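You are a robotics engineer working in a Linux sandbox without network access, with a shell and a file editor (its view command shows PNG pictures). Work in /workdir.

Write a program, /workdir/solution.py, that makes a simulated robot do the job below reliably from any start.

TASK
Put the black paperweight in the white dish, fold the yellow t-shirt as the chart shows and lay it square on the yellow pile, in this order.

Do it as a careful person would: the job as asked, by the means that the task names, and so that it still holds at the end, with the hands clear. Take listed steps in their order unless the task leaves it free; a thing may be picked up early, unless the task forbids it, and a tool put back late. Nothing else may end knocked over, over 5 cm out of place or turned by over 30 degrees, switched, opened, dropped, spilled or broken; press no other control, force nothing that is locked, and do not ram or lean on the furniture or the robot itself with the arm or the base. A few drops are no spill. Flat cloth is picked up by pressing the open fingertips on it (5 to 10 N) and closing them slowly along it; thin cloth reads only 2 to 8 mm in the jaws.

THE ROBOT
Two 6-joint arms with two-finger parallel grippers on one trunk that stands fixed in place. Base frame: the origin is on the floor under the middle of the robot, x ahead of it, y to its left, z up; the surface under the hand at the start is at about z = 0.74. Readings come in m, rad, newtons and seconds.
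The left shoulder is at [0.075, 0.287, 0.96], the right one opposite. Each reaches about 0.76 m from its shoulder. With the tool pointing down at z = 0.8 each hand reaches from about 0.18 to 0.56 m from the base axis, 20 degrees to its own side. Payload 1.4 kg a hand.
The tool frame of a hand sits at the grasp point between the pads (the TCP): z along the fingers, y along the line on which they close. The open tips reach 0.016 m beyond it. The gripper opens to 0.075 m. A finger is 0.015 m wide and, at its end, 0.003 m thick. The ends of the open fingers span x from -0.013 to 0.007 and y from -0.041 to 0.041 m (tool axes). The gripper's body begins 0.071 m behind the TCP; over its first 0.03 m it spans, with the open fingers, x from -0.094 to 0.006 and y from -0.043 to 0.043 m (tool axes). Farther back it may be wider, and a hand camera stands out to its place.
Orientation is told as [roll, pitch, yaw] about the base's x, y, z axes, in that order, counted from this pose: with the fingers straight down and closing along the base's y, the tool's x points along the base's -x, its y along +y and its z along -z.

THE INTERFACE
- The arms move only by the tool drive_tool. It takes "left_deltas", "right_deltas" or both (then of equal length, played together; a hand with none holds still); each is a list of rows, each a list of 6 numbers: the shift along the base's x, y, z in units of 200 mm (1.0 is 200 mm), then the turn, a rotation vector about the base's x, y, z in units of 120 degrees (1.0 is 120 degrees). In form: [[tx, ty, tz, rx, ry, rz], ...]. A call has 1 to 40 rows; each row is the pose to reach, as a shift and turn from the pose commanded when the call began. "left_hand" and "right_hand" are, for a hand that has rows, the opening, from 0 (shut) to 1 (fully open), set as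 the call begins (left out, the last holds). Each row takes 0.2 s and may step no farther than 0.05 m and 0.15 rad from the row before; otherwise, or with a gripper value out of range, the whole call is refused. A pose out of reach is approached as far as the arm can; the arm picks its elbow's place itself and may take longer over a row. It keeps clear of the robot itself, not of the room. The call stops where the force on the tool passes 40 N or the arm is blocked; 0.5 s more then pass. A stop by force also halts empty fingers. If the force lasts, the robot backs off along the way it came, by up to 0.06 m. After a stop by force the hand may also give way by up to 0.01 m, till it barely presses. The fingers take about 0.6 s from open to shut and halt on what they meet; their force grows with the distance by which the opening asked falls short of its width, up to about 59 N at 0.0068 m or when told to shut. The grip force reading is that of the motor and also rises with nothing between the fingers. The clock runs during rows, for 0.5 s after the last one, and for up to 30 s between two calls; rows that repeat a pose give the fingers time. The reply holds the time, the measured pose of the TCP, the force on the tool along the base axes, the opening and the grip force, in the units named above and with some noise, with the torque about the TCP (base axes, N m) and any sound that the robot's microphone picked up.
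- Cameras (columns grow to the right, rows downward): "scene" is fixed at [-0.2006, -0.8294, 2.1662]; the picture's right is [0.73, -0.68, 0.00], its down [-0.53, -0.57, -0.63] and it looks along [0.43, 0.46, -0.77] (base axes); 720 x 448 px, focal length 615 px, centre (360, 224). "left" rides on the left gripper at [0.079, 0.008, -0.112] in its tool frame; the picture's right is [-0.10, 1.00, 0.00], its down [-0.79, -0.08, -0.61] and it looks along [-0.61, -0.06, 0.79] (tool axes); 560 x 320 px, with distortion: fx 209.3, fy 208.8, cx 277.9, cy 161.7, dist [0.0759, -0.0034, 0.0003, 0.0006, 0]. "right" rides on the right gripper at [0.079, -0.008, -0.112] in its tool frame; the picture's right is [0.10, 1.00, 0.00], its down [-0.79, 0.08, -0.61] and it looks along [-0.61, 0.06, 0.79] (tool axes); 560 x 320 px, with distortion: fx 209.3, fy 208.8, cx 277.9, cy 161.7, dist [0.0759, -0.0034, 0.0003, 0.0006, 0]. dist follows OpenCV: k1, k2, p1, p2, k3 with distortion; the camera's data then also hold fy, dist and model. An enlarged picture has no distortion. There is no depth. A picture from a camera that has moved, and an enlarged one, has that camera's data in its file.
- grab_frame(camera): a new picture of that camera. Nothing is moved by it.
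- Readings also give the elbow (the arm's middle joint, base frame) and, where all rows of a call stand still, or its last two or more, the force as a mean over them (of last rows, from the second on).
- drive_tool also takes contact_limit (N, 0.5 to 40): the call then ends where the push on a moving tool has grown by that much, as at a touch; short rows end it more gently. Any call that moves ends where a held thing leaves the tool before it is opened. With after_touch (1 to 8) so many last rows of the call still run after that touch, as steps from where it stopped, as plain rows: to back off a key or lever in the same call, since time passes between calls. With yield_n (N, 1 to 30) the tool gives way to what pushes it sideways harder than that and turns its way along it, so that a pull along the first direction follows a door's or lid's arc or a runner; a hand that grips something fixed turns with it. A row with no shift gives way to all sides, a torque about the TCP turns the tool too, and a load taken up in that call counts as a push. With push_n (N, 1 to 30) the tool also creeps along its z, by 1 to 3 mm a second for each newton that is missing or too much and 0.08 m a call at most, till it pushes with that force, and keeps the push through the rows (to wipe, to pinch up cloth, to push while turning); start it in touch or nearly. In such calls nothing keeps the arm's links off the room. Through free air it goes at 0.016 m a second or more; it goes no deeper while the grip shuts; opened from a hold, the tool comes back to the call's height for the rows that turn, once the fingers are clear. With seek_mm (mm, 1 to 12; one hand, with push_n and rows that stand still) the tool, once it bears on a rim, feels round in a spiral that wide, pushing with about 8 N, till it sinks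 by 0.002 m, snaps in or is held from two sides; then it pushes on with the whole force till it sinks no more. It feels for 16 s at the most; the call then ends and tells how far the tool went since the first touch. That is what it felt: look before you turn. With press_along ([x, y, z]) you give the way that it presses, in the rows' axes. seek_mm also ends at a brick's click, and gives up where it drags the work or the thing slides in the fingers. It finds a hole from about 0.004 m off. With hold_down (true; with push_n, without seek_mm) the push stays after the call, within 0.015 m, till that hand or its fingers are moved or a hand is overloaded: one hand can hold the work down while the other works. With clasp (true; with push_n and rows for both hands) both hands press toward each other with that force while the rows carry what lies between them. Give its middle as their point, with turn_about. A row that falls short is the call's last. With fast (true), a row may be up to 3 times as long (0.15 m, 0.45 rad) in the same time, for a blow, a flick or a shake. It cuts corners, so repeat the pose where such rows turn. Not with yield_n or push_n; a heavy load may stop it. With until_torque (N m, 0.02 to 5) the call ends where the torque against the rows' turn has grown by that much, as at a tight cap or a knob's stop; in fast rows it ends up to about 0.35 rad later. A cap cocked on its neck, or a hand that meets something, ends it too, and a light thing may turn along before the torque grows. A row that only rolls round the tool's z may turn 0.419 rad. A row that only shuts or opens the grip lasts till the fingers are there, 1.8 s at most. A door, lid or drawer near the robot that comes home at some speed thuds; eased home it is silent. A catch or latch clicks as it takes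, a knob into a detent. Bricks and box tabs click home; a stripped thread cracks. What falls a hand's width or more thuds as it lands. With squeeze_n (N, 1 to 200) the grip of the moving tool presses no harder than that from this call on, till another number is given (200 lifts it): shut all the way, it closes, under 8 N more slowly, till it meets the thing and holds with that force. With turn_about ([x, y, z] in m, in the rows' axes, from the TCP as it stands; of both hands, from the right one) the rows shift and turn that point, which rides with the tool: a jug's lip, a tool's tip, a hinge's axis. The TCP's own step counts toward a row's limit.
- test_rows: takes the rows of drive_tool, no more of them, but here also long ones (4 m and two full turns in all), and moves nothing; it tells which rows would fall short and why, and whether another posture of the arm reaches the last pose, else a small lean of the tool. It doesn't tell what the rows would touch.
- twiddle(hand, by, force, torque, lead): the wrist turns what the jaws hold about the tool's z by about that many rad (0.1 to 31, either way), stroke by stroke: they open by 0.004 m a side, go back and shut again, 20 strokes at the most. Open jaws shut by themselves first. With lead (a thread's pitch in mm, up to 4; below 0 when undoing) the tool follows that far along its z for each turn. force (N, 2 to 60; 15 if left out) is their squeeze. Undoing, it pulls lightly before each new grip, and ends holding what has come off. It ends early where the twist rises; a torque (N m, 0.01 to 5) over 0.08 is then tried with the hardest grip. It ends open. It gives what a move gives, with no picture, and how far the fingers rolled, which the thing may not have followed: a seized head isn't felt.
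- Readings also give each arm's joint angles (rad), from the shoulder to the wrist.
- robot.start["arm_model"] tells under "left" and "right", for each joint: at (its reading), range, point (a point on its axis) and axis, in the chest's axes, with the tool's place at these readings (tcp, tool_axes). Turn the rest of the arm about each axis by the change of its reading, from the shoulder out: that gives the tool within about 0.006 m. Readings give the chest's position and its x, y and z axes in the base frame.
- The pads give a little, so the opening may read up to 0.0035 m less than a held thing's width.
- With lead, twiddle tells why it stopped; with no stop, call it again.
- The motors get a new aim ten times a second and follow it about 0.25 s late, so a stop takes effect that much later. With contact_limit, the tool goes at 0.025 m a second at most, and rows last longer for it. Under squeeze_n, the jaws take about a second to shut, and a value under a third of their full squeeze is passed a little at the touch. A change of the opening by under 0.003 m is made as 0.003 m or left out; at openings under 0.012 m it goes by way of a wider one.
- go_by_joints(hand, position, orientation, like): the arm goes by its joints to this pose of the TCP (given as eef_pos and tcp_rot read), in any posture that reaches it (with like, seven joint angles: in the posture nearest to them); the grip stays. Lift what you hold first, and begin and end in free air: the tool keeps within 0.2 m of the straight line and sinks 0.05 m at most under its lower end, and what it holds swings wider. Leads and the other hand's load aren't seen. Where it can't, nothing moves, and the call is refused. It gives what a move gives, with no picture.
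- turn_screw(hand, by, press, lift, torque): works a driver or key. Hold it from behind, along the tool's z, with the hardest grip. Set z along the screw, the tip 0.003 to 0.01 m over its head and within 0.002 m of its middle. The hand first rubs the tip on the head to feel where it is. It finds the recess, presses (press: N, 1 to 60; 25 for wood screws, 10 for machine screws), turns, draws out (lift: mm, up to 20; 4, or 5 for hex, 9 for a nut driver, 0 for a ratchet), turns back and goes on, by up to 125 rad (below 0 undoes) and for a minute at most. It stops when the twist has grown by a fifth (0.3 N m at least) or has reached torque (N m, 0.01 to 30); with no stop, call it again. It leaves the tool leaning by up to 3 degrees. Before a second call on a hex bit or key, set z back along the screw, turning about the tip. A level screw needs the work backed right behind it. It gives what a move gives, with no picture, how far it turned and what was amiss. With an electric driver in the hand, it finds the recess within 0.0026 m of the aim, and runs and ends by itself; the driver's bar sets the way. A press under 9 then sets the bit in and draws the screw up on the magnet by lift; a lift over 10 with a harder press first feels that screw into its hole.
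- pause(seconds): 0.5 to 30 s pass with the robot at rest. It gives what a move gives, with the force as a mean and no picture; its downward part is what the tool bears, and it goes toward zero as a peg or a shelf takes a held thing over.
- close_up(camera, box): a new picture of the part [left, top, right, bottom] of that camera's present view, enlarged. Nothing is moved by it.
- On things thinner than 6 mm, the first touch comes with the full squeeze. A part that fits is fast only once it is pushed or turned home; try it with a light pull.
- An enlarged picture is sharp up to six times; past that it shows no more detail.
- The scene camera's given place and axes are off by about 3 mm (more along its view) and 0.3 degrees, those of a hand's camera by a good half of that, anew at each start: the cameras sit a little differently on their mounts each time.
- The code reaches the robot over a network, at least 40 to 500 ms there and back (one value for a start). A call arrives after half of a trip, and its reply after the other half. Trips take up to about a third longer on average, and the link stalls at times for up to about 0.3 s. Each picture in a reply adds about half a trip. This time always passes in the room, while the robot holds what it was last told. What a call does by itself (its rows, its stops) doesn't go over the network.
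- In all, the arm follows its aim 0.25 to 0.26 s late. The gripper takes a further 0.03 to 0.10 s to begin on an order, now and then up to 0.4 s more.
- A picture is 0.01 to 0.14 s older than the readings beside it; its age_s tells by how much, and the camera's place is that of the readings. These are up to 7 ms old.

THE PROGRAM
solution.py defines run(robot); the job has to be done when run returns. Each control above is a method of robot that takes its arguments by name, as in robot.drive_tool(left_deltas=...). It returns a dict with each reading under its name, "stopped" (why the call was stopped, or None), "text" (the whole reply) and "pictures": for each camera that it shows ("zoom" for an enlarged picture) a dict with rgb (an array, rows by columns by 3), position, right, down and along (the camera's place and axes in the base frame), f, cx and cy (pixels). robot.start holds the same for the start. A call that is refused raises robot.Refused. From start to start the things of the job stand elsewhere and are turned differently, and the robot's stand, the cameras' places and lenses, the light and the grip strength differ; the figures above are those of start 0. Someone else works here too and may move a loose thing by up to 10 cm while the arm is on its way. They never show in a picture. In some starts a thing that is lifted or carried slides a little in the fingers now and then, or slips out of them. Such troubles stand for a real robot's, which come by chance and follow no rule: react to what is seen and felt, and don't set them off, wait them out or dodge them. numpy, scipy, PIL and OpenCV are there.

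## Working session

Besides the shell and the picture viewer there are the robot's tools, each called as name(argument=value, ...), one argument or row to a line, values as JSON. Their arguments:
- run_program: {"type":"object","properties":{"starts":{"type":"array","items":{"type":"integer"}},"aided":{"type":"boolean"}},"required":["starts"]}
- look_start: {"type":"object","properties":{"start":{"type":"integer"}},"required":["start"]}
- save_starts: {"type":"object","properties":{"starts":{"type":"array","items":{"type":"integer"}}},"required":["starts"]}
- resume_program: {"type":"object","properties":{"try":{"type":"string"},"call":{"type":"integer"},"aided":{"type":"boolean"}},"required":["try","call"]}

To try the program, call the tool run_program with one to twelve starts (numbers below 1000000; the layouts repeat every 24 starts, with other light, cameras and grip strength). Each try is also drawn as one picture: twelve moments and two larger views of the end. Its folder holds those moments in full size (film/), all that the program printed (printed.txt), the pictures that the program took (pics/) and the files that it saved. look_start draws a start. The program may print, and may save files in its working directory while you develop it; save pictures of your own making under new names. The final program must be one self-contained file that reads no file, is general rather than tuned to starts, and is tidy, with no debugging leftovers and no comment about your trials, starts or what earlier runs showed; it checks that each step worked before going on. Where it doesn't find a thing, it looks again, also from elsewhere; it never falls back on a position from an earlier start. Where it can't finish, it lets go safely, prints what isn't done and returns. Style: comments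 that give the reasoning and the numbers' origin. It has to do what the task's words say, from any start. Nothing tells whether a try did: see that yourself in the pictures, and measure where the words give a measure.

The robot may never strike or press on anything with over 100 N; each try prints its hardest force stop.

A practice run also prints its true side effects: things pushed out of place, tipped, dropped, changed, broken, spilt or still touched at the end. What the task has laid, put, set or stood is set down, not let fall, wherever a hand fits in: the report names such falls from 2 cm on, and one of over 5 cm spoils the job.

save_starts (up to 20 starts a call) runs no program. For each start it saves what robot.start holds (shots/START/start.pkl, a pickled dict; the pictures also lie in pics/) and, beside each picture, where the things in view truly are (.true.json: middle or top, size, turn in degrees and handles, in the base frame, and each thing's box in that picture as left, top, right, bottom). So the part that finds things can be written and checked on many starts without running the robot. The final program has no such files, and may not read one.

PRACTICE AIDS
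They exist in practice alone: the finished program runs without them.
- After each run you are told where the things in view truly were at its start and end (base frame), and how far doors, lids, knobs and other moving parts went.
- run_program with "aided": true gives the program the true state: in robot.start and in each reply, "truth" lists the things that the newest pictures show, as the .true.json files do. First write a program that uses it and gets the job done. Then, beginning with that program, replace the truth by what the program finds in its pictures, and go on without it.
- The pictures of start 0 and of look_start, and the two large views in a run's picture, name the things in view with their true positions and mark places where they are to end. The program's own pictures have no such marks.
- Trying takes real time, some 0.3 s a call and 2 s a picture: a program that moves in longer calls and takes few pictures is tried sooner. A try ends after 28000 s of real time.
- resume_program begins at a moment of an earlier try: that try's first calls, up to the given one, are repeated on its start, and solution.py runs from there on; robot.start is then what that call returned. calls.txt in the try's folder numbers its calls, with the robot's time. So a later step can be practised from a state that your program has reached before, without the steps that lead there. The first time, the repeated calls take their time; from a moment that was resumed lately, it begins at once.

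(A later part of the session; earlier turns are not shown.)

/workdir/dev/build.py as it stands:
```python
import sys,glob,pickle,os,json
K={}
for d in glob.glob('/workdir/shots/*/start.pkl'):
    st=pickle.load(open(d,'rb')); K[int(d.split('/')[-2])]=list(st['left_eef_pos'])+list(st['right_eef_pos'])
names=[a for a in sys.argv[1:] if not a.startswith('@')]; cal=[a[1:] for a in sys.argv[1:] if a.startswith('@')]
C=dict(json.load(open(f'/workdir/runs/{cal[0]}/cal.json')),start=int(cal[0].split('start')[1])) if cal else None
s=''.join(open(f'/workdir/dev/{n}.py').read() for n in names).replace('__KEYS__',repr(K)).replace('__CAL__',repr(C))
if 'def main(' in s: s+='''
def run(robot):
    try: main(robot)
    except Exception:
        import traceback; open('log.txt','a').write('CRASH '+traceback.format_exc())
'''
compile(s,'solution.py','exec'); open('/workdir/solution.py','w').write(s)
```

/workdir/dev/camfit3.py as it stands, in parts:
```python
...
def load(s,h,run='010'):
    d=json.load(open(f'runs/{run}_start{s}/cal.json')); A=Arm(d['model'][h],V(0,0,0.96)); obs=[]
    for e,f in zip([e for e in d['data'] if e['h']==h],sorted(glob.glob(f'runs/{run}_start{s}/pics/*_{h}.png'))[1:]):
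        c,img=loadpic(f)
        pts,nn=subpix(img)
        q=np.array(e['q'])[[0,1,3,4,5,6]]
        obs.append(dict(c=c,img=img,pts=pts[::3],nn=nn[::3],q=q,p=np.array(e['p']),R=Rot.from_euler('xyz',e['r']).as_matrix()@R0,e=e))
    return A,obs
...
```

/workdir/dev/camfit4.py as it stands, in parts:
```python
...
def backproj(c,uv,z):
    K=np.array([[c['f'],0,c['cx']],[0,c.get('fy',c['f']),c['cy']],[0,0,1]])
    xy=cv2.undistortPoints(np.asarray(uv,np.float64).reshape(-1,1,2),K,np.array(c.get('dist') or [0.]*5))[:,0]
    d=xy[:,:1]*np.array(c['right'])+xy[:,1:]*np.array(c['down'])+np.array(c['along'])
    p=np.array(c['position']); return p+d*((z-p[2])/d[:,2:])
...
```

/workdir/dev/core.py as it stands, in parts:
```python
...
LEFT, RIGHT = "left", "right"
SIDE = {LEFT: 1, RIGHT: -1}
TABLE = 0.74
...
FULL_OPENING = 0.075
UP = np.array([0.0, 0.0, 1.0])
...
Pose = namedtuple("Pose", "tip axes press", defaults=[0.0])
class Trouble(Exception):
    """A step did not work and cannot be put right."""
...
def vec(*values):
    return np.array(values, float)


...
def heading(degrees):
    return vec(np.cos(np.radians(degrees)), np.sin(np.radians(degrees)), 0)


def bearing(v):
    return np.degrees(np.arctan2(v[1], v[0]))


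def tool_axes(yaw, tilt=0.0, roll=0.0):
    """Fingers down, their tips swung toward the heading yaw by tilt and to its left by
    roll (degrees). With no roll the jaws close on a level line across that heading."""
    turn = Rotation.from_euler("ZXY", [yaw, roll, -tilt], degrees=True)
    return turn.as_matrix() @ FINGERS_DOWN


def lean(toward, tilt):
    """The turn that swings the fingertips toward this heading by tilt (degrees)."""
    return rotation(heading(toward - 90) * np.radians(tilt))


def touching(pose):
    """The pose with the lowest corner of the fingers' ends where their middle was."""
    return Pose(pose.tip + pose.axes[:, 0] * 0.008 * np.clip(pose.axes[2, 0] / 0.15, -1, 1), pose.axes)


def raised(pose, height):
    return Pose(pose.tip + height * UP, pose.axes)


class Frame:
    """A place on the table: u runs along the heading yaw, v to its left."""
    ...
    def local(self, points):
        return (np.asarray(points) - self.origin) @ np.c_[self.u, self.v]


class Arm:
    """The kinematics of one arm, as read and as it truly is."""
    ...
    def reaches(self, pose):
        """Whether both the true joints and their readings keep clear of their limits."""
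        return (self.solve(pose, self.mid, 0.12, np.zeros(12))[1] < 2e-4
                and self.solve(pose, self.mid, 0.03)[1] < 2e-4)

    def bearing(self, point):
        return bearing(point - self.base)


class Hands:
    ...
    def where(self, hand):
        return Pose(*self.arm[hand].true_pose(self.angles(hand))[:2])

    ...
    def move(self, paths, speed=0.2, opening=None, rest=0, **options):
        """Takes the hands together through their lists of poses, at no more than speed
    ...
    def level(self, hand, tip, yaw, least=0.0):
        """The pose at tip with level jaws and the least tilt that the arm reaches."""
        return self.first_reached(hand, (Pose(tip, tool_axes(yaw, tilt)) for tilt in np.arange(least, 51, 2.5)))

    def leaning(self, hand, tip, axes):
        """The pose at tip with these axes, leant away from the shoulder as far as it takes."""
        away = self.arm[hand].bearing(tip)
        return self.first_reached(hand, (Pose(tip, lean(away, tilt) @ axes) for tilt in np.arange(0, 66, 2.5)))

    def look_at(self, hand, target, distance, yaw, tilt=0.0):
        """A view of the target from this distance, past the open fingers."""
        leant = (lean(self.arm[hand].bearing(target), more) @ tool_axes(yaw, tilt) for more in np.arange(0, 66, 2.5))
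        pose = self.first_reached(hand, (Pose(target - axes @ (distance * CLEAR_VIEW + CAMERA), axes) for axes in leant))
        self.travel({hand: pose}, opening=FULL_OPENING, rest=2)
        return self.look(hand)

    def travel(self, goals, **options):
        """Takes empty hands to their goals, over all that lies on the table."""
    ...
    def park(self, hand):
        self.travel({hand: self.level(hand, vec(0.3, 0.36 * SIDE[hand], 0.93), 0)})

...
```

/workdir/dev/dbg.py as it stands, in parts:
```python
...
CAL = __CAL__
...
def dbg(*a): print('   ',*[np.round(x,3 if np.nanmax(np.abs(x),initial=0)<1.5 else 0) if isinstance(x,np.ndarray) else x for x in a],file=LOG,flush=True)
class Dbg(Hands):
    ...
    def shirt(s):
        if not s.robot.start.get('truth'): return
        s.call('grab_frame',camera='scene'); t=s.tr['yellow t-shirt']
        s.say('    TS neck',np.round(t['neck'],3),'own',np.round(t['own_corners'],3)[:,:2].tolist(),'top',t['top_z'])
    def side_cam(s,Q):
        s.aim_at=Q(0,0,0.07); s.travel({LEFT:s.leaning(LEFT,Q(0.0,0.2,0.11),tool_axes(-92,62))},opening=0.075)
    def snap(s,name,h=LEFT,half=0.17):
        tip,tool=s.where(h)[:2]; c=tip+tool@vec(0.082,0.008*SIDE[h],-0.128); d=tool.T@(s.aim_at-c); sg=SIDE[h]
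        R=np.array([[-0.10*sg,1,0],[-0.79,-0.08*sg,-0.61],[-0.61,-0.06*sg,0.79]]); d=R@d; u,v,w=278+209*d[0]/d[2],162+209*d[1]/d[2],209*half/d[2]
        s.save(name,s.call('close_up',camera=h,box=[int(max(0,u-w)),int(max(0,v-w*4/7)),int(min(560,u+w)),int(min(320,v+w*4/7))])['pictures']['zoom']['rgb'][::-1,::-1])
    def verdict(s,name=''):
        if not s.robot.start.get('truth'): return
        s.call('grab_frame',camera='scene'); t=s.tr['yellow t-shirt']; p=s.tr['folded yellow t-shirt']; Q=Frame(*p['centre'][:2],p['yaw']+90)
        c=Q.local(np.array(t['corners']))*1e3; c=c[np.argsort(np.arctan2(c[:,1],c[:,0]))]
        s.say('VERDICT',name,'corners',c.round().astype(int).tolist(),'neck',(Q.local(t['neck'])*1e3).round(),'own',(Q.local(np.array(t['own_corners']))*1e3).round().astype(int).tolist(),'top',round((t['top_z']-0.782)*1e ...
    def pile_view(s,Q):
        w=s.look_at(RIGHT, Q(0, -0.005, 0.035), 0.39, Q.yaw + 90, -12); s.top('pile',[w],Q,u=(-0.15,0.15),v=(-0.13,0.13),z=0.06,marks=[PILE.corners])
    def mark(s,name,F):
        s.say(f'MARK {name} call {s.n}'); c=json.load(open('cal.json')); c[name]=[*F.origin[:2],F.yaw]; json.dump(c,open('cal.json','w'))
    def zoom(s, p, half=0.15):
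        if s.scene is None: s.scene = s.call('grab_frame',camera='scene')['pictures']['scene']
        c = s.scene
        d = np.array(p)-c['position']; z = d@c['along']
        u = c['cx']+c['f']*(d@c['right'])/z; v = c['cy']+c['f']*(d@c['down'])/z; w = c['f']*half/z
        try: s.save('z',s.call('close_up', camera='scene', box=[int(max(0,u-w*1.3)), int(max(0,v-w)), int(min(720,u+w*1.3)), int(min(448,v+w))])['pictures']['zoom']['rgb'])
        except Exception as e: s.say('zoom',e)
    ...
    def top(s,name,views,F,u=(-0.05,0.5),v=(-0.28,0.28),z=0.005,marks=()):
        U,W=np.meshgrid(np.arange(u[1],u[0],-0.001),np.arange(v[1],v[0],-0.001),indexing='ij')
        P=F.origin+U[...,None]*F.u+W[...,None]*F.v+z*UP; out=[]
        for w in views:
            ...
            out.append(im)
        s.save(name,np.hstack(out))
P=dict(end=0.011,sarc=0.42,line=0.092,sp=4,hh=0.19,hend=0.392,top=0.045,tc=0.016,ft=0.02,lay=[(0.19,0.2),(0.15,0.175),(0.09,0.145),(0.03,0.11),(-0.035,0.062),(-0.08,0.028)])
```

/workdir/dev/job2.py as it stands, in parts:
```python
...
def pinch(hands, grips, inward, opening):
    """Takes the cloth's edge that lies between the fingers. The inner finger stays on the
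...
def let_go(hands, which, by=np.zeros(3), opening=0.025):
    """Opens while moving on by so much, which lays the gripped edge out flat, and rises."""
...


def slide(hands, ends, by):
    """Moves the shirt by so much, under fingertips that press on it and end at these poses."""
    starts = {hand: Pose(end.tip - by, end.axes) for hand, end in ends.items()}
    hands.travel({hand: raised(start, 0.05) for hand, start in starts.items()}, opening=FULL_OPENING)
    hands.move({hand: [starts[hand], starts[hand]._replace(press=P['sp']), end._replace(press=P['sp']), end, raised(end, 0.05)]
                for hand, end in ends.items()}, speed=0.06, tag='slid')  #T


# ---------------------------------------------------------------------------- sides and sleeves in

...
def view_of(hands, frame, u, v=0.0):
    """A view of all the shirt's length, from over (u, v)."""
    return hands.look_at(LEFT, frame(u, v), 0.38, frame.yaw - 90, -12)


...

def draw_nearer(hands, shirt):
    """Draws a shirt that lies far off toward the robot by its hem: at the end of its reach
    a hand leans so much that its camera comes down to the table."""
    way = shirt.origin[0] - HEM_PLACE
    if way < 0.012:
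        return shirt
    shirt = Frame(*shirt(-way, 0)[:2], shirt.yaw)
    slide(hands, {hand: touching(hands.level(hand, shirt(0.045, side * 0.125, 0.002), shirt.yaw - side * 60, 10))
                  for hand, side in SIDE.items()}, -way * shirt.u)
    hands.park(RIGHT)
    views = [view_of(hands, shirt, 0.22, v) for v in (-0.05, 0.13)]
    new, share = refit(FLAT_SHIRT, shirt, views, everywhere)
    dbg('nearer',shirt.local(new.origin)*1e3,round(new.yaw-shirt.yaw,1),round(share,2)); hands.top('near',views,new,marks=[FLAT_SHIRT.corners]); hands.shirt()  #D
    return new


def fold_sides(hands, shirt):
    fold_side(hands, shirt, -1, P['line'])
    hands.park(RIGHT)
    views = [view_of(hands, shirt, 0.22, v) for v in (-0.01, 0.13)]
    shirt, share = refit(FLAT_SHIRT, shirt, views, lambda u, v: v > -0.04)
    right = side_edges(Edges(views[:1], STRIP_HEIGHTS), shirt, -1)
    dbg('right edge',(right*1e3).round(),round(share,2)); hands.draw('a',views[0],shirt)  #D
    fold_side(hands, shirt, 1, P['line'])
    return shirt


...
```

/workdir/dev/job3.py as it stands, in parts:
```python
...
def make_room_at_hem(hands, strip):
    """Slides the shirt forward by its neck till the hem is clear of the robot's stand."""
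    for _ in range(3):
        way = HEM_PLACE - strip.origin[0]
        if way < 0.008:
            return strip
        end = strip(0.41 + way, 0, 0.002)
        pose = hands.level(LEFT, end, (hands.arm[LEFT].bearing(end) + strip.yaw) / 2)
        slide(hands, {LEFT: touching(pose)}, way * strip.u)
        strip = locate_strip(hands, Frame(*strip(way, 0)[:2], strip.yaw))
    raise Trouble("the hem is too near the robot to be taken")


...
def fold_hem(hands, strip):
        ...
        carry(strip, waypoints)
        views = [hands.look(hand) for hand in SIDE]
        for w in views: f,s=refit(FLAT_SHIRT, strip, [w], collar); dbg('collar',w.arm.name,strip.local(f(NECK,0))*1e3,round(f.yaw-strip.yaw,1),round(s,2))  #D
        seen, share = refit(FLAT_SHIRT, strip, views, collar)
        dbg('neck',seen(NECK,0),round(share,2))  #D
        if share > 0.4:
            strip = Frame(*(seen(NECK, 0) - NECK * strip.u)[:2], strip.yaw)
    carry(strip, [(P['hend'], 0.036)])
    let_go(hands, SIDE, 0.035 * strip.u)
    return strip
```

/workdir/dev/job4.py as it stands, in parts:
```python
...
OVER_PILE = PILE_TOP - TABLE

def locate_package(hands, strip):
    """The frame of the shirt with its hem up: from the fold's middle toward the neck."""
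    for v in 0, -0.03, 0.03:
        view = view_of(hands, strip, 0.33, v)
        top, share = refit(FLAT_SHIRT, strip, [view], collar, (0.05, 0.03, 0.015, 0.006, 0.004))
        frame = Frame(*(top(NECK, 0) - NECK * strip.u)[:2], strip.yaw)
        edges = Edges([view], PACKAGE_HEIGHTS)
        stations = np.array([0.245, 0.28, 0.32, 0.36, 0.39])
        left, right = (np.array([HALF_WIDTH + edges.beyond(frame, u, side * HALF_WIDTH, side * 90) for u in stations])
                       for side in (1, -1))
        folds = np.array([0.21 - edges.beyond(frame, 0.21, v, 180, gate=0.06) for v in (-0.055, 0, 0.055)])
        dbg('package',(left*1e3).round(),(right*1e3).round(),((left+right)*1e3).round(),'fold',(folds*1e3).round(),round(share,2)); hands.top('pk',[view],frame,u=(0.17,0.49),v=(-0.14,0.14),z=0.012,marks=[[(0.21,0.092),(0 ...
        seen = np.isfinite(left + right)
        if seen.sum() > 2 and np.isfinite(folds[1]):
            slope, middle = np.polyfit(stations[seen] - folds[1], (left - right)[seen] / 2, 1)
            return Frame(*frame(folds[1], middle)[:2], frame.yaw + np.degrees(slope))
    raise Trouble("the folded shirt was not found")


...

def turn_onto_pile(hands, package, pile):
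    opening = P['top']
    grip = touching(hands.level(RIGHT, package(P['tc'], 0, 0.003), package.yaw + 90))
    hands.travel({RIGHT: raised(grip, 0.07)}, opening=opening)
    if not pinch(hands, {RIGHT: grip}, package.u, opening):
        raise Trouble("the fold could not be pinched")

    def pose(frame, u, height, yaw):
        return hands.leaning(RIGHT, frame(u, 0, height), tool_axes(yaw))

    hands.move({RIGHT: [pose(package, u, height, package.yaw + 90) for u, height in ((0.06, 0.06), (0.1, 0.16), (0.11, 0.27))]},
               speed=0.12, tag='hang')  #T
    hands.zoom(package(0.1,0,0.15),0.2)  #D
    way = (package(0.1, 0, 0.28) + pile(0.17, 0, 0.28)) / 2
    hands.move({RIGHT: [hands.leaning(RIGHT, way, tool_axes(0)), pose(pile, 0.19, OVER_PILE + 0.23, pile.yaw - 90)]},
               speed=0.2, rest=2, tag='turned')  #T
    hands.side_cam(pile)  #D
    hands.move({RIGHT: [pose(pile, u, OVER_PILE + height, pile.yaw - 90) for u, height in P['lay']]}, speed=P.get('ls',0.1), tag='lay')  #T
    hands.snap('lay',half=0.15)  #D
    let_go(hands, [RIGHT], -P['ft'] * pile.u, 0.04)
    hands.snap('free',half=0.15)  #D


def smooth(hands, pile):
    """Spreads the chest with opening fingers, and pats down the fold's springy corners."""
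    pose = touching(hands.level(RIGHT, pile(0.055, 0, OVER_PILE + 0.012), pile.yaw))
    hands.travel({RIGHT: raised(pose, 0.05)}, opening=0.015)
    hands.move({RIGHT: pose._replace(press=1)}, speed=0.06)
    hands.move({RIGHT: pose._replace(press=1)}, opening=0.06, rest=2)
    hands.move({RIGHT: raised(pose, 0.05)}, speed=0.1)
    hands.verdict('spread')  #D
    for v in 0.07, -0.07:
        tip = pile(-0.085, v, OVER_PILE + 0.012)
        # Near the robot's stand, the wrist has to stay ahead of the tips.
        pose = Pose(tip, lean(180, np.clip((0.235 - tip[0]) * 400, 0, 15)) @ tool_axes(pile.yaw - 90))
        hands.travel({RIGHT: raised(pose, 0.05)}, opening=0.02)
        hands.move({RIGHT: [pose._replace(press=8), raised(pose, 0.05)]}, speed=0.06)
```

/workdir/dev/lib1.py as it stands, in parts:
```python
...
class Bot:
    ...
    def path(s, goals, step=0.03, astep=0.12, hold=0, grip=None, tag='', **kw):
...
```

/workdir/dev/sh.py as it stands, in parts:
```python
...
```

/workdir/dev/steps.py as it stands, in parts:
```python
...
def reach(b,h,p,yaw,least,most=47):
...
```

View /workdir/runs/038_start3/film.png

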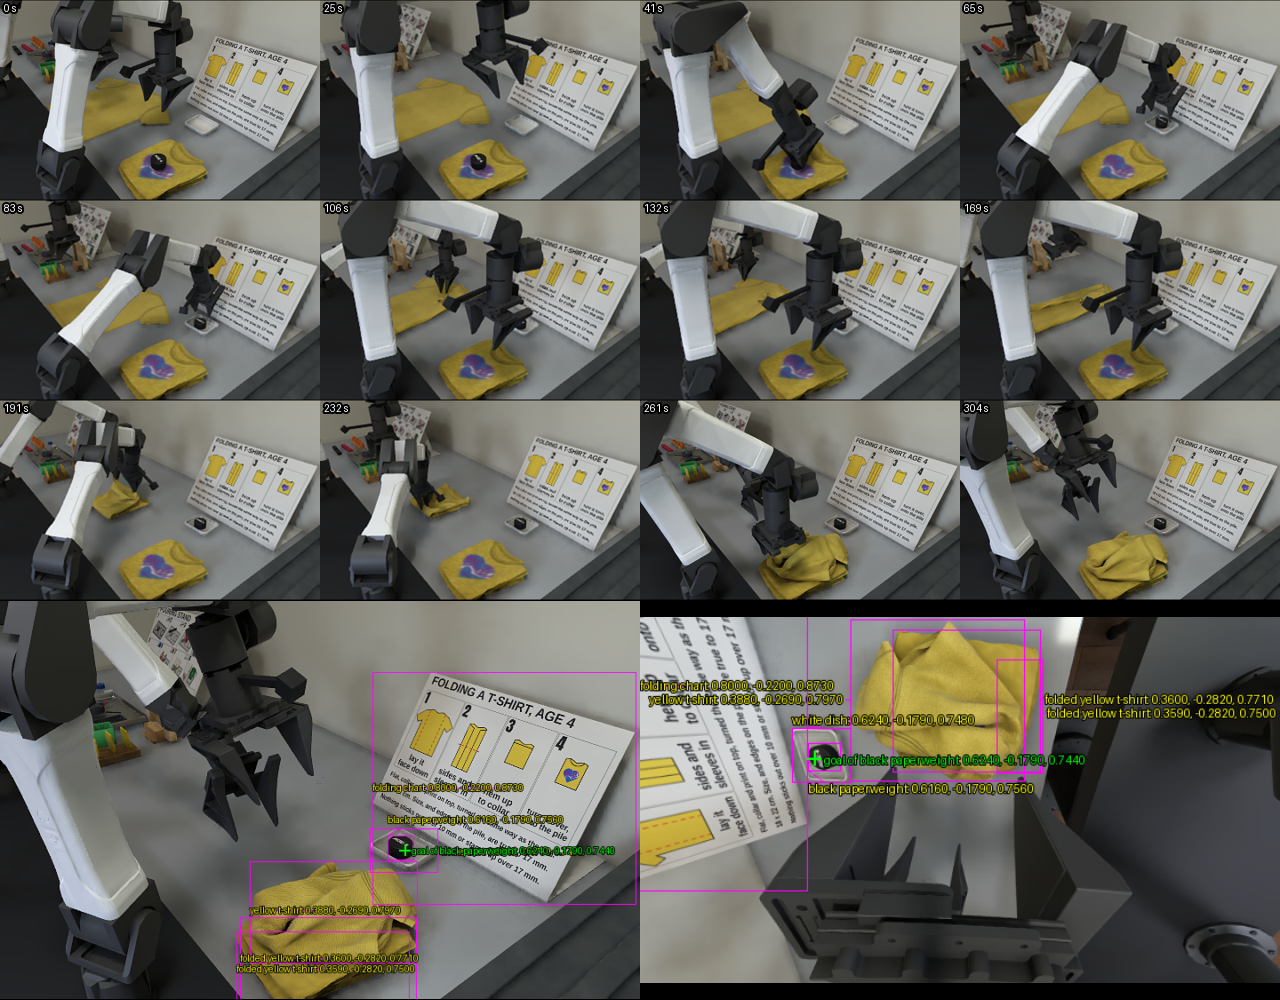

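```bash
cd /workdir; cat > /tmp/r1.py <<'EOF'
import sys; sys.path.insert(0,'/workdir/dev')
from off import *
st=pickle.load(open('/workdir/shots/2/start.pkl','rb')); A={h:Arm(h,st['arm_model'][h],vec(0,0,0.96)) for h in SIDE}
a=A[RIGHT]
for z in (0.90,0.94,0.96,0.98):
    print('z',z,[(r,[t for t in range(-30,61,5) if a.reaches(Pose(a.base+r*heading(-10)+z*UP,lean(-10,t)@tool_axes(80)))][:1]) for r in (0.12,0.14,0.16,0.18,0.2,0.23,0.26,0.3)])
a=A[LEFT]
for z in (0.81,0.88,0.96):
    print('z',z,[(t,max([0]+[r for r in np.arange(0.55,0.8,0.005).round(3) if a.reaches(Pose(a.base+r*heading(-50)+z*UP,tool_axes(-50,t)))])) for t in (40,45,50,55,60,65,70,80,90)])
EOF
python3 /tmp/r1.py | sed 's/np.float64//g'; head -30 runs/038_start3/log.txt | cut -c1-170
```

```text
z 0.9 [(0.12, [-25]), (0.14, [-25]), (0.16, [-25]), (0.18, [-25]), (0.2, [-25]), (0.23, [-20]), (0.26, [-20]), (0.3, [-15])]
z 0.94 [(0.12, [0]), (0.14, [-5]), (0.16, [-10]), (0.18, [-10]), (0.2, [-10]), (0.23, [-10]), (0.26, [-10]), (0.3, [-5])]
z 0.96 [(0.12, [10]), (0.14, [5]), (0.16, [0]), (0.18, [-5]), (0.2, [-5]), (0.23, [-5]), (0.26, [-5]), (0.3, [-5])]
z 0.98 [(0.12, []), (0.14, [15]), (0.16, [5]), (0.18, [5]), (0.2, [0]), (0.23, [0]), (0.26, [0]), (0.3, [0])]
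z 0.81 [(40, (0.65)), (45, (0.67)), (50, (0.69)), (55, (0.705)), (60, (0.72)), (65, (0.735)), (70, (0.745)), (80, (0.76)), (90, (0.765))]
z 0.88 [(40, (0.635)), (45, (0.655)), (50, (0.675)), (55, (0.695)), (60, (0.715)), (65, (0.73)), (70, (0.745)), (80, (0.765)), (90, (0.775))]
z 0.96 [(40, (0.6)), (45, (0.625)), (50, (0.65)), (55, (0.675)), (60, (0.695)), (65, (0.715)), (70, (0.73)), (80, (0.76)), (90, (0.775))]
shirt [-2.7 -2.2  0.2] [234, 169, 250, 383, 204, 280, 235, 235]
    dish [ 0.614 -0.188  0.744] 0.07
    dish [ 0.624 -0.184  0.744] 0.11
    weight None 0.012
    pile [ 0.358 -0.286] -4.0 0.96
    weight [ 0.343 -0.286  0.782] 0.0067
    T [ 0.343 -0.277  0.794] [ 0.623 -0.18   0.748] [ 0.36  -0.282  0.771]
    weight [ 0.34  -0.281  0.782] 0.0028
[23] grip   t=41 w=52 r [ 0.347 -0.28   0.785] e=[-4  1 -4] 1d F=[1 0 1] o=44.2
[25] carry  t=46 w=61 r [ 0.625 -0.184  0.802] e=[-2 -1 -2] 0d F=[-6 -2 -1] o=43.9
    dish [ 0.624 -0.184  0.744] 0.071
[29] put    t=50 w=70 r [ 0.628 -0.183  0.756] e=[-6 -1  5] 1d F=[-1  0  6] o=43.9
    T [ 0.624 -0.178  0.756] [ 0.624 -0.179  0.748] [ 0.36  -0.282  0.771]
    dish [ 0.624 -0.184  0.744] 0.103
    weight None 0.012
    pile [ 0.359 -0.288] -4.3 0.98
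    weight [ 0.596 -0.212  0.782] 0.0105
    weight [ 0.619 -0.19   0.744] 0.0034
    T [ 0.624 -0.178  0.756] [ 0.624 -0.179  0.748] [ 0.36  -0.282  0.771]
    weight None 0.012
    weight [ 0.628 -0.182  0.744] 0.0029
[41] grip   t=72 w=98 r [ 0.633 -0.182  0.75 ] e=[-1 -3 -1] 1d F=[ 0 -1  3] o=44.5
[43] carry  t=75 w=104 r [ 0.621 -0.187  0.788] e=[ -7  -4 -16] 2d F=[ 7  0 -1] o=43.9
    dish [ 0.626 -0.186  0.744] 0.083
[47] put    t=80 w=113 r [ 0.625 -0.184  0.756] e=[-6 -3  5] 1d F=[-4 -1  5] o=43.9
    T [ 0.616 -0.179  0.756] [ 0.624 -0.179  0.748] [ 0.36  -0.282  0.771]
    dish [ 0.624 -0.186  0.744] 0.109
    weight [ 0.619 -0.186  0.744] 0.0026
    T [ 0.616 -0.179  0.756] [ 0.624 -0.179  0.748] [ 0.36  -0.282  0.771]
MARK shirt call 51
```

```bash
cd /workdir; cat > dev/e26.py <<'EOF'

def show(b,C,name):
    b.park(RIGHT); w=b.look_at(LEFT,C(0,0),0.38,-90,-12); b.top(name,[w],C,u=(-0.15,0.15),v=(-0.14,0.14),z=0.015,marks=[[(-0.112,0.092),(0.112,0.092),(0.112,-0.092),(-0.112,-0.092)]]); b.shirt()
def stroke(b,A,B,start,force=3,r=0.095):
    # A,B: package centre frames before and after
    paths={h:[] for h in SIDE}
    for k in np.linspace(0,1,7):
        c=A.origin+k*(B.origin-A.origin); th=A.yaw+start+k*(B.yaw-A.yaw)
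        th=(th+90)%180-90
        for h,s in SIDE.items():
            paths[h].append(touching(b.level(h,c+s*r*heading(th+90)+0.005*UP,th-s*90,12.5))._replace(press=force))
    b.travel({h:raised(p[0],0.06) for h,p in paths.items()},opening=0.03)
    b.move({h:[Pose(*p[0][:2]),p[0]] for h,p in paths.items()},speed=0.06,tag='on')
    b.move({h:p[1:] for h,p in paths.items()},speed=0.1,rest=1,tag='spun')
    b.move({h:[Pose(*p[-1][:2]),raised(p[-1],0.06)] for h,p in paths.items()},speed=0.1)
def main(robot):
    b=Dbg(robot); F=Frame(*CAL['pack']); Q=Frame(*CAL['pile']); b.shirt()
    A=Frame(*F(0.11,0)[:2],F.yaw); C=Frame(0.41,Q.origin[1]+0.3,Q.yaw+180); B=Frame(*(A.origin+C.origin)[:2]/2,(A.yaw+C.yaw)/2)
    stroke(b,A,B,-45); show(b,B,'half')
    stroke(b,B,C,45); show(b,C,'full'); b.mark('spun',C)
    # one hand, back again
    c=C.origin+0.005*UP; y=b.arm[LEFT].bearing(c)
    path=[b.level(LEFT,c,y+t)._replace(press=3) for t in np.linspace(-90,90,7)]
    b.travel({LEFT:raised(path[0],0.06)},opening=0.075)
    b.move({LEFT:[Pose(*path[0][:2])]+path+[Pose(*path[-1][:2]),raised(path[-1],0.06)]},speed=0.1,tag='one')
    show(b,Frame(*C.origin[:2],C.yaw+180),'one')
EOF
python3 dev/build.py core see dbg job1 job2 job3 job4 e26 @036_start7
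```

```text
(no output)
```

resume_program(
  try="036_start7",
  call=102,
  aided=true,
)

```text
start 7: the program ran to its end; ended at 179 s after 3 calls; force stops 0; side effects: none; picture: runs/039_start7/film.png
truly, at the start (base frame, m): black paperweight middle [0.301, -0.292, 0.794], turned -91.0 degrees; tee dish top [0.532, -0.391, 0.744], turned -77.0 degrees; yellow t-shirt middle [0.406, 0.029, 0.742], its own corners (two of the hem, then the upper outer ends) [[0.179, -0.143, 0.742], [0.17, 0.189, 0.742], [0.514, 0.284, 0.743], [0.527, -0.22, 0.743]], the middle of its top edge [0.609, 0.034, 0.742], 100% lying open; folded yellow t-shirt middle [0.319, -0.296, 0.771], turned -90.0 degrees; folded yellow t-shirt middle [0.317, -0.293, 0.75], turned -93.0 degrees; white dish middle [0.532, -0.391, 0.748], turned -77.0 degrees
truly, at the end (base frame, m): black paperweight middle [0.524, -0.39, 0.756], turned -104.0 degrees; tee dish top [0.532, -0.391, 0.744], turned -77.0 degrees; yellow t-shirt middle [0.459, 0.018, 0.753], its own corners (two of the hem, then the upper outer ends) [[0.57, 0.006, 0.755], [0.529, 0.073, 0.771], [0.502, -0.035, 0.75], [0.486, 0.058, 0.753]], the middle of its top edge [0.569, 0.03, 0.742], 27% lying open; folded yellow t-shirt middle [0.319, -0.296, 0.771], turned -90.0 degrees; blank panel middle [0.46, 0.54, 0.818], turned -90.0 degrees; folded yellow t-shirt middle [0.317, -0.293, 0.75], turned -93.0 degrees; white dish middle [0.532, -0.391, 0.748], turned -77.0 degrees; folding chart middle [0.744, -0.29, 0.873], turned -92.0 degrees
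```

```bash
cd /workdir; tail -12 runs/039_start7/log.txt | cut -c1-200; cat >> /tmp/r1.py <<'EOF'
print('---')
for th in (-45,-20,0,20,45):
  for h,s in SIDE.items():
    p=vec(0.46,0.02,0.745)+s*0.095*heading(th+90)
    print(th,h,p.round(2),round(np.linalg.norm((p-A[h].base)[:2]),3),round(A[h].bearing(p)),[t for t in range(0,61,5) if A[h].reaches(Pose(p,tool_axes(th-s*90,t)))])
EOF
python3 /tmp/r1.py | sed -n '/---/,$p'
```

```text
  File "solution.py", line 1224, in main
    stroke(b,A,B,-45); show(b,B,'half')
    ~~~~~~^^^^^^^^^^^
  File "solution.py", line 1216, in stroke
    paths[h].append(touching(b.level(h,c+s*r*heading(th+90)+0.005*UP,th-s*90,12.5))._replace(press=force))
                             ~~~~~~~^^^^^^^^^^^^^^^^^^^^^^^^^^^^^^^^^^^^^^^^^^^^^^
  File "solution.py", line 295, in level
    return self.first_reached(hand, (Pose(tip, tool_axes(yaw, tilt)) for tilt in np.arange(least, 51, 2.5)))
           ~~~~~~~~~~~~~~~~~~^^^^^^^^^^^^^^^^^^^^^^^^^^^^^^^^^^^^^^^^^^^^^^^^^^^^^^^^^^^^^^^^^^^^^^^^^^^^^^^
  File "solution.py", line 290, in first_reached
    raise OutOfReach(f"the {hand} hand does not reach where it has to go")
<run_path>.OutOfReach: the right hand does not reach where it has to go
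---
-45 left [0.53 0.09 0.74] 0.513 -24 [0, 5, 10]
-45 right [ 0.39 -0.05  0.74] 0.418 37 [0, 5, 10, 15, 20, 25, 30, 35, 40, 45, 50, 55, 60]
-20 left [0.49 0.11 0.74] 0.473 -24 [0, 5, 10, 15, 20, 25, 30, 35, 40, 45, 50, 55]
-20 right [ 0.43 -0.07  0.74] 0.434 32 [0, 5, 10, 15, 20, 25, 30, 35, 40, 45, 50, 55, 60]
0 left [0.46 0.12 0.74] 0.441 -25 [0, 5, 10, 15, 20, 25, 30, 35, 40, 45, 50, 55, 60]
0 right [ 0.46 -0.08  0.74] 0.459 29 [0, 5, 10, 15, 20, 25, 30, 35, 40, 45, 50, 55, 60]
20 left [0.43 0.11 0.74] 0.414 -27 [0, 5, 10, 15, 20, 25, 30, 35, 40, 45, 50, 55, 60]
20 right [ 0.49 -0.07  0.74] 0.49 28 [0, 5, 10, 15, 20, 25, 30, 35, 40, 45, 50, 55, 60]
45 left [0.39 0.09 0.74] 0.395 -33 [0, 5, 10, 15, 20, 25, 30, 35, 40, 45, 50, 55, 60]
45 right [ 0.53 -0.05  0.74] 0.531 28 []
```

```bash
cd /workdir; sed -i 's/touching(b.level(h,c+s\*r\*heading(th+90)+0.005\*UP,th-s\*90,12.5))/touching(b.leaning(h,c+s*r*heading(th+90)+0.005*UP,tool_axes(th\/3-s*80,12.5)))/; s/opening=0.03)/opening=0.015)/' dev/e26.py; python3 dev/build.py core see dbg job1 job2 job3 job4 e26 @036_start7
```

```text
(no output)
```

resume_program(
  try="036_start7",
  call=102,
  aided=true,
)

```text
start 7: the program ran to its end; ended at 245 s after 26 calls; force stops 0; side effects: none; picture: runs/040_start7/film.png
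truly, at the start (base frame, m): black paperweight middle [0.301, -0.292, 0.794], turned -91.0 degrees; tee dish top [0.532, -0.391, 0.744], turned -77.0 degrees; yellow t-shirt middle [0.406, 0.029, 0.742], its own corners (two of the hem, then the upper outer ends) [[0.179, -0.143, 0.742], [0.17, 0.189, 0.742], [0.514, 0.284, 0.743], [0.527, -0.22, 0.743]], the middle of its top edge [0.609, 0.034, 0.742], 100% lying open; folded yellow t-shirt middle [0.319, -0.296, 0.771], turned -90.0 degrees; folded yellow t-shirt middle [0.317, -0.293, 0.75], turned -93.0 degrees; white dish middle [0.532, -0.391, 0.748], turned -77.0 degrees
truly, at the end (base frame, m): black paperweight middle [0.524, -0.39, 0.756], turned -104.0 degrees; tee dish top [0.532, -0.391, 0.744], turned -77.0 degrees; yellow t-shirt middle [0.397, 0.012, 0.752], its own corners (two of the hem, then the upper outer ends) [[0.491, -0.059, 0.743], [0.481, 0.025, 0.762], [0.409, -0.054, 0.75], [0.434, 0.034, 0.753]], the middle of its top edge [0.493, -0.035, 0.742], 26% lying open; folded yellow t-shirt middle [0.319, -0.296, 0.771], turned -90.0 degrees; folded yellow t-shirt middle [0.317, -0.293, 0.75], turned -93.0 degrees; white dish middle [0.532, -0.391, 0.748], turned -77.0 degrees
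```

```bash
cd /workdir; cat runs/040_start7/log.txt | cut -c1-200;  python3 dev/sh.py 040_start7 400 '0*.png'
```

```text
    TS neck [0.569 0.03  0.742] own [[0.57, 0.006], [0.529, 0.073], [0.502, -0.035], [0.486, 0.058]] top 0.789
[3] on     t=188 w=19 l [0.521 0.089 0.75 ] e=[-3  2  3] 0d F=[-2  1  6] o=15.2 | r [ 0.414 -0.054  0.75 ] e=[-2 -3  3] 1d F=[1 0 7] o=14.8
[4] spun   t=191 w=52 l [0.381 0.069 0.75 ] e=[10  2  4] 2d F=[4 0 4] o=15.2 | r [ 0.506 -0.045  0.75 ] e=[-5 -2  3] 1d F=[-6 -2  4] o=15.2
    TS neck [0.437 0.105 0.742] own [[0.46, 0.109], [0.396, 0.075], [0.49, 0.035], [0.397, 0.031]] top 0.787
[11] on     t=209 w=91 l [0.498 0.078 0.748] e=[-3  3  2] 1d F=[0 1 6] o=14.8 | r [ 0.376 -0.057  0.75 ] e=[-4 -3  3] 1d F=[0 0 7] o=14.8
[12] spun   t=212 w=118 l [0.356 0.067 0.749] e=[9 3 2] 2d F=[3 0 3] o=14.8 | r [ 0.467 -0.058  0.75 ] e=[-9 -3  4] 2d F=[-5 -2  6] o=14.8
    TS neck [0.314 0.029 0.742] own [[0.313, 0.053], [0.336, -0.025], [0.395, 0.058], [0.382, -0.029]] top 0.787
MARK spun call 17
[20] one    t=237 w=250 l [ 0.41  -0.     0.804] e=[ 0 -4 -1] 1d F=[ 0 -1 -1] o=74.9
    TS neck [ 0.493 -0.035  0.742] own [[0.491, -0.059], [0.481, 0.025], [0.409, -0.054], [0.434, 0.034]] top 0.781
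```

View /tmp/sheet.png

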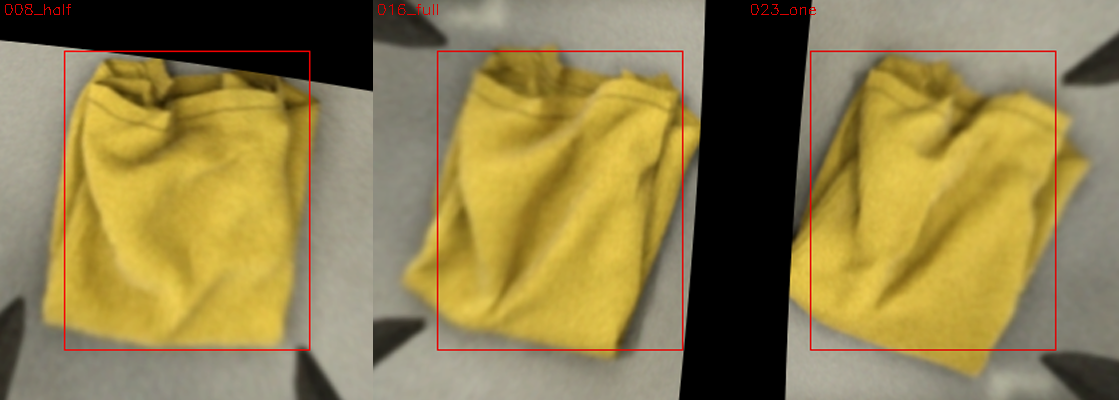

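```bash
cd /workdir; python3 - <<'EOF'
s=open('/workdir/dev/job4.py').read()
a=s.index('def turn_onto_pile'); b=s.index('def smooth')
s=s[:a]+'''def spin(hands, package, pile):
    """Turns the folded shirt half round on the table, under the left hand's open fingertips.
    Tipped over from there toward the robot, it lies the same way as the pile."""
    start, end = package(0.11, 0, 0.005), vec(0.4, max(0.05, pile.origin[1] + 0.27), TABLE + 0.005)
    # The cloth lags the fingers by about 7 degrees.
    turn = (package.yaw - pile.yaw) % 360 if package.yaw % 360 > 90 and package.yaw % 360 < 270 else 0
    turn = 187 + package.yaw - pile.yaw
    middle = (hands.arm[LEFT].bearing(start) + hands.arm[LEFT].bearing(end)) / 2
    path = [hands.leaning(LEFT, start + min(1, 2 * share) * (end - start), tool_axes(middle + (0.5 - share) * turn))
            for share in np.linspace(0, 1, 7)]
    wipe(hands, {LEFT: path}, FULL_OPENING, 3)
    return Frame(*(end + 0.11 * pile.u)[:2], pile.yaw + 180)


def fold_poses(hands, frame, u, height, spread):
    """Both hands on the fold. The left one leans far over, as it has far to reach."""
    return {hand: hands.leaning(hand, frame(u, spread[hand], height), tool_axes(frame.yaw + yaw, tilt))
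            for hand, (yaw, tilt) in FOLD_GRIP.items()}


FOLD_GRIP = {LEFT: (-90, 35), RIGHT: (78, 7.5)}


def turn_onto_pile(hands, package, pile):
    opening = P['top']
    edge = Frame(*package.origin[:2], package.yaw - 180)
    grips = {hand: touching(hands.level(hand, edge(-P['tc'], SIDE[hand] * P['fs'], 0.003), edge.yaw + yaw, tilt))
             for hand, (yaw, tilt) in FOLD_GRIP.items()}
    hands.travel({hand: raised(grip, 0.08) for hand, grip in grips.items()}, opening=opening)
    if not pinch(hands, grips, -edge.u, opening):
        raise Trouble("the fold could not be pinched")
    spread = {hand: edge.local(hands.where(hand).tip)[1] + side * P.get('taut2', 0.004) for hand, side in SIDE.items()}
    dbg('spread',spread)  #D

    def carry(frame, waypoints, speed):
        poses = [fold_poses(hands, frame, u, height, spread) for u, height in waypoints]
        hands.move({hand: [pose[hand] for pose in poses] for hand in SIDE}, speed=speed, rest=1, tag='carry')  #T

    carry(edge, [(-0.05, 0.06), (-0.09, 0.15), (-0.1, OVER_PILE + 0.21)], 0.12)
    hands.zoom(edge(-0.1,0,0.15),0.2)  #D
    carry(pile, [(0.125, OVER_PILE + 0.21)], 0.15)
    hands.zoom(pile(0.05,0,0.15),0.2)  #D
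    carry(pile, [(u, OVER_PILE + height) for u, height in P['lay']], 0.1)
    let_go(hands, SIDE, -P['ft'] * pile.u, 0.04)


'''+s[b:]
s=s.replace("    turn = (package.yaw - pile.yaw) % 360 if package.yaw % 360 > 90 and package.yaw % 360 < 270 else 0\n","")
s=s.replace('''def locate_package(hands, strip):
    """The frame of the shirt with its hem up: from the fold's middle toward the neck."""
''','''def locate_package(hands, package):
    """The frame of the shirt with its hem up: from the fold's middle toward the neck."""
    strip = Frame(*package(-0.215, 0)[:2], package.yaw)
''')
open('/workdir/dev/job4.py','w').write(s)
s=open('/workdir/dev/job2.py').read()
a=s.index('def slide('); b=s.index('# ---------------------------------------------------------------------------- sides and')
s=s[:a]+'''def wipe(hands, paths, opening, press):
    """Draws the fingertips through the poses, pressing on the cloth."""
    hands.travel({hand: raised(path[0], 0.05) for hand, path in paths.items()}, opening=opening)
    hands.move({hand: [path[0]] + [pose._replace(press=press) for pose in path] + [path[-1], raised(path[-1], 0.05)]
                for hand, path in paths.items()}, speed=0.08, tag='wiped')  #T


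'''+s[b:]
a=s.index('def draw_nearer('); b=s.index('def fold_sides(')
s=s[:a]+s[b:]
s=s.replace("return hands.look_at(LEFT, frame(u, v), 0.38, frame.yaw - 90, -12)","return hands.look_at(LEFT, frame(u, v), 0.38, (frame.yaw + 90) % 180 - 180, -12)")
open('/workdir/dev/job2.py','w').write(s)
s=open('/workdir/dev/job3.py').read()
s=s.replace('''        pose = hands.level(LEFT, end, (hands.arm[LEFT].bearing(end) + strip.yaw) / 2)
        slide(hands, {LEFT: touching(pose)}, way * strip.u)
''','''        pose = touching(hands.level(LEFT, end, (hands.arm[LEFT].bearing(end) + strip.yaw) / 2))
        wipe(hands, {LEFT: [Pose(pose.tip - way * strip.u, pose.axes), pose]}, FULL_OPENING, 4)
''').replace("    let_go(hands, SIDE, 0.035 * strip.u)\n    return strip","    let_go(hands, SIDE, 0.035 * strip.u)\n    return Frame(*strip(0.215, 0)[:2], strip.yaw)")
open('/workdir/dev/job3.py','w').write(s)
s=open('/workdir/dev/dbg.py').read()
s=s.replace("lay=[(0.19,0.2),(0.15,0.175),(0.09,0.145),(0.03,0.11),(-0.035,0.062),(-0.08,0.028)]","fs=0.07,lay=[(0.125,0.195),(0.085,0.18),(0.035,0.145),(-0.015,0.10),(-0.055,0.055),(-0.08,0.028)]")
open('/workdir/dev/dbg.py','w').write(s)
EOF
cat > dev/e26.py <<'EOF'

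def main(robot):
    b=Dbg(robot); F=Frame(*CAL['pack']); Q=Frame(*CAL['pile']); b.shirt()
    F=spin(b,F,Q); F=locate_package(b,F); dbg('yaw',F.yaw); b.shirt(); b.mark('spun',F)
    turn_onto_pile(b,F,Q); b.verdict('laid'); b.side_cam(Q); b.snap('laid',half=0.15); b.pile_view(Q); b.mark('laid',Q)
EOF
python3 dev/build.py core see dbg job1 job2 job3 job4 e26 @038_start4
```

```text
(no output)
```

resume_program(
  try="038_start4",
  call=90,
  aided=true,
)

```text
start 4: the program ran to its end; ended at 226 s after 30 calls; force stops 0; side effects: none; picture: runs/041_start4/film.png
truly, at the start (base frame, m): black paperweight middle [0.335, -0.295, 0.794], turned -90.0 degrees; tee dish top [0.564, -0.333, 0.744], turned -71.0 degrees; yellow t-shirt middle [0.447, 0.089, 0.742], its own corners (two of the hem, then the upper outer ends) [[0.217, -0.08, 0.742], [0.214, 0.253, 0.742], [0.56, 0.342, 0.743], [0.564, -0.163, 0.743]], the middle of its top edge [0.65, 0.091, 0.742], 100% lying open; folded yellow t-shirt middle [0.353, -0.298, 0.771], turned -89.0 degrees; folded yellow t-shirt middle [0.352, -0.295, 0.75], turned -91.0 degrees; white dish middle [0.564, -0.333, 0.748], turned -71.0 degrees; folding chart middle [0.762, -0.267, 0.873], turned -91.0 degrees
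truly, at the end (base frame, m): black paperweight middle [0.559, -0.33, 0.756], turned -93.0 degrees; tee dish top [0.564, -0.333, 0.744], turned -71.0 degrees; yellow t-shirt middle [0.346, -0.309, 0.796], its own corners (two of the hem, then the upper outer ends) [[0.434, -0.265, 0.785], [0.397, -0.364, 0.785], [0.411, -0.291, 0.787], [0.393, -0.328, 0.791]], the middle of its top edge [0.462, -0.329, 0.783], 28% lying open; folded yellow t-shirt middle [0.353, -0.298, 0.771], turned -89.0 degrees; folded yellow t-shirt middle [0.352, -0.295, 0.75], turned -91.0 degrees; white dish middle [0.564, -0.333, 0.748], turned -71.0 degrees; folding chart middle [0.762, -0.267, 0.873], turned -91.0 degrees
```

```bash
cd /workdir; cat runs/041_start4/log.txt | cut -c1-220;  python3 dev/sh.py 041_start4 330 '0*.png'
```

```text
    TS neck [0.578 0.101 0.742] own [[0.571, 0.045], [0.549, 0.167], [0.511, 0.04], [0.495, 0.095]] top 0.787
[4] wiped  t=186 w=165 l [0.403 0.053 0.793] e=[ 3  3 -2] 1d F=[ 0  0 -2] o=75.0
    package [85. 84. 86. 88. 88.] [nan nan nan nan nan] [nan nan nan nan nan] fold [223. 223. 225.] 1.0
    package [83. 83. 85. 87. 88.] [ 95.  98. 103. 106. 106.] [178. 181. 188. 193. 194.] fold [223. 222. 224.] 1.0
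    yaw 180.67884610857476
    TS neck [0.305 0.049 0.742] own [[0.314, 0.105], [0.329, -0.012], [0.373, 0.109], [0.389, 0.052]] top 0.784
MARK spun call 9
[11] low    t=198 w=184 l [0.497 0.12  0.776] e=[-1  0  0] 0d F=[0 0 1] o=45.3 | r [ 0.507 -0.004  0.781] e=[5 2 8] 3d F=[-2  0  2] o=45.0
[13] press  t=200 w=204 l [0.498 0.122 0.751] e=[-2  1  3] 0d F=[ 0  0 10] o=45.3 | r [ 0.495 -0.012  0.75 ] e=[-2 -5  5] 0d F=[-2 -2 10] o=45.0
[15] pinch  t=204 w=238 l [0.487 0.118 0.753] e=[10 -2  5] 2d F=[3 0 6] o=6.2 | r [ 0.481 -0.009  0.751] e=[ 7 -2  6] 1d F=[4 2 8] o=6.8
    spread {'left': np.float64(0.06541755770649181), 'right': np.float64(-0.06977051306778377)}
[16] carry  t=207 w=270 l [0.416 0.12  0.992] e=[ 1 -1  0] 0d F=[ 1  0 -2] o=6.5 | r [ 0.418 -0.014  0.991] e=[ 2  0 -1] 0d F=[ 0 -1 -2] o=6.8
[19] carry  t=212 w=308 l [ 0.473 -0.235  0.988] e=[-4  0 -4] 1d F=[-5  5 -2] o=6.5 | r [ 0.48  -0.367  0.989] e=[-2  3 -3] 1d F=[-3  0 -3] o=6.8
[21] carry  t=217 w=356 l [ 0.278 -0.243  0.812] e=[ 6 -1  2] 1d F=[ 4 -4  1] o=6.2 | r [ 0.278 -0.373  0.811] e=[1 4 1] 1d F=[3 0 0] o=6.8
VERDICT laid corners [[-112, -77], [77, -118], [118, 67], [-84, 92]] neck [108. -33.] own [[82, 32], [43, -67], [58, 6], [39, -31]] top 39
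MARK laid call 28
```

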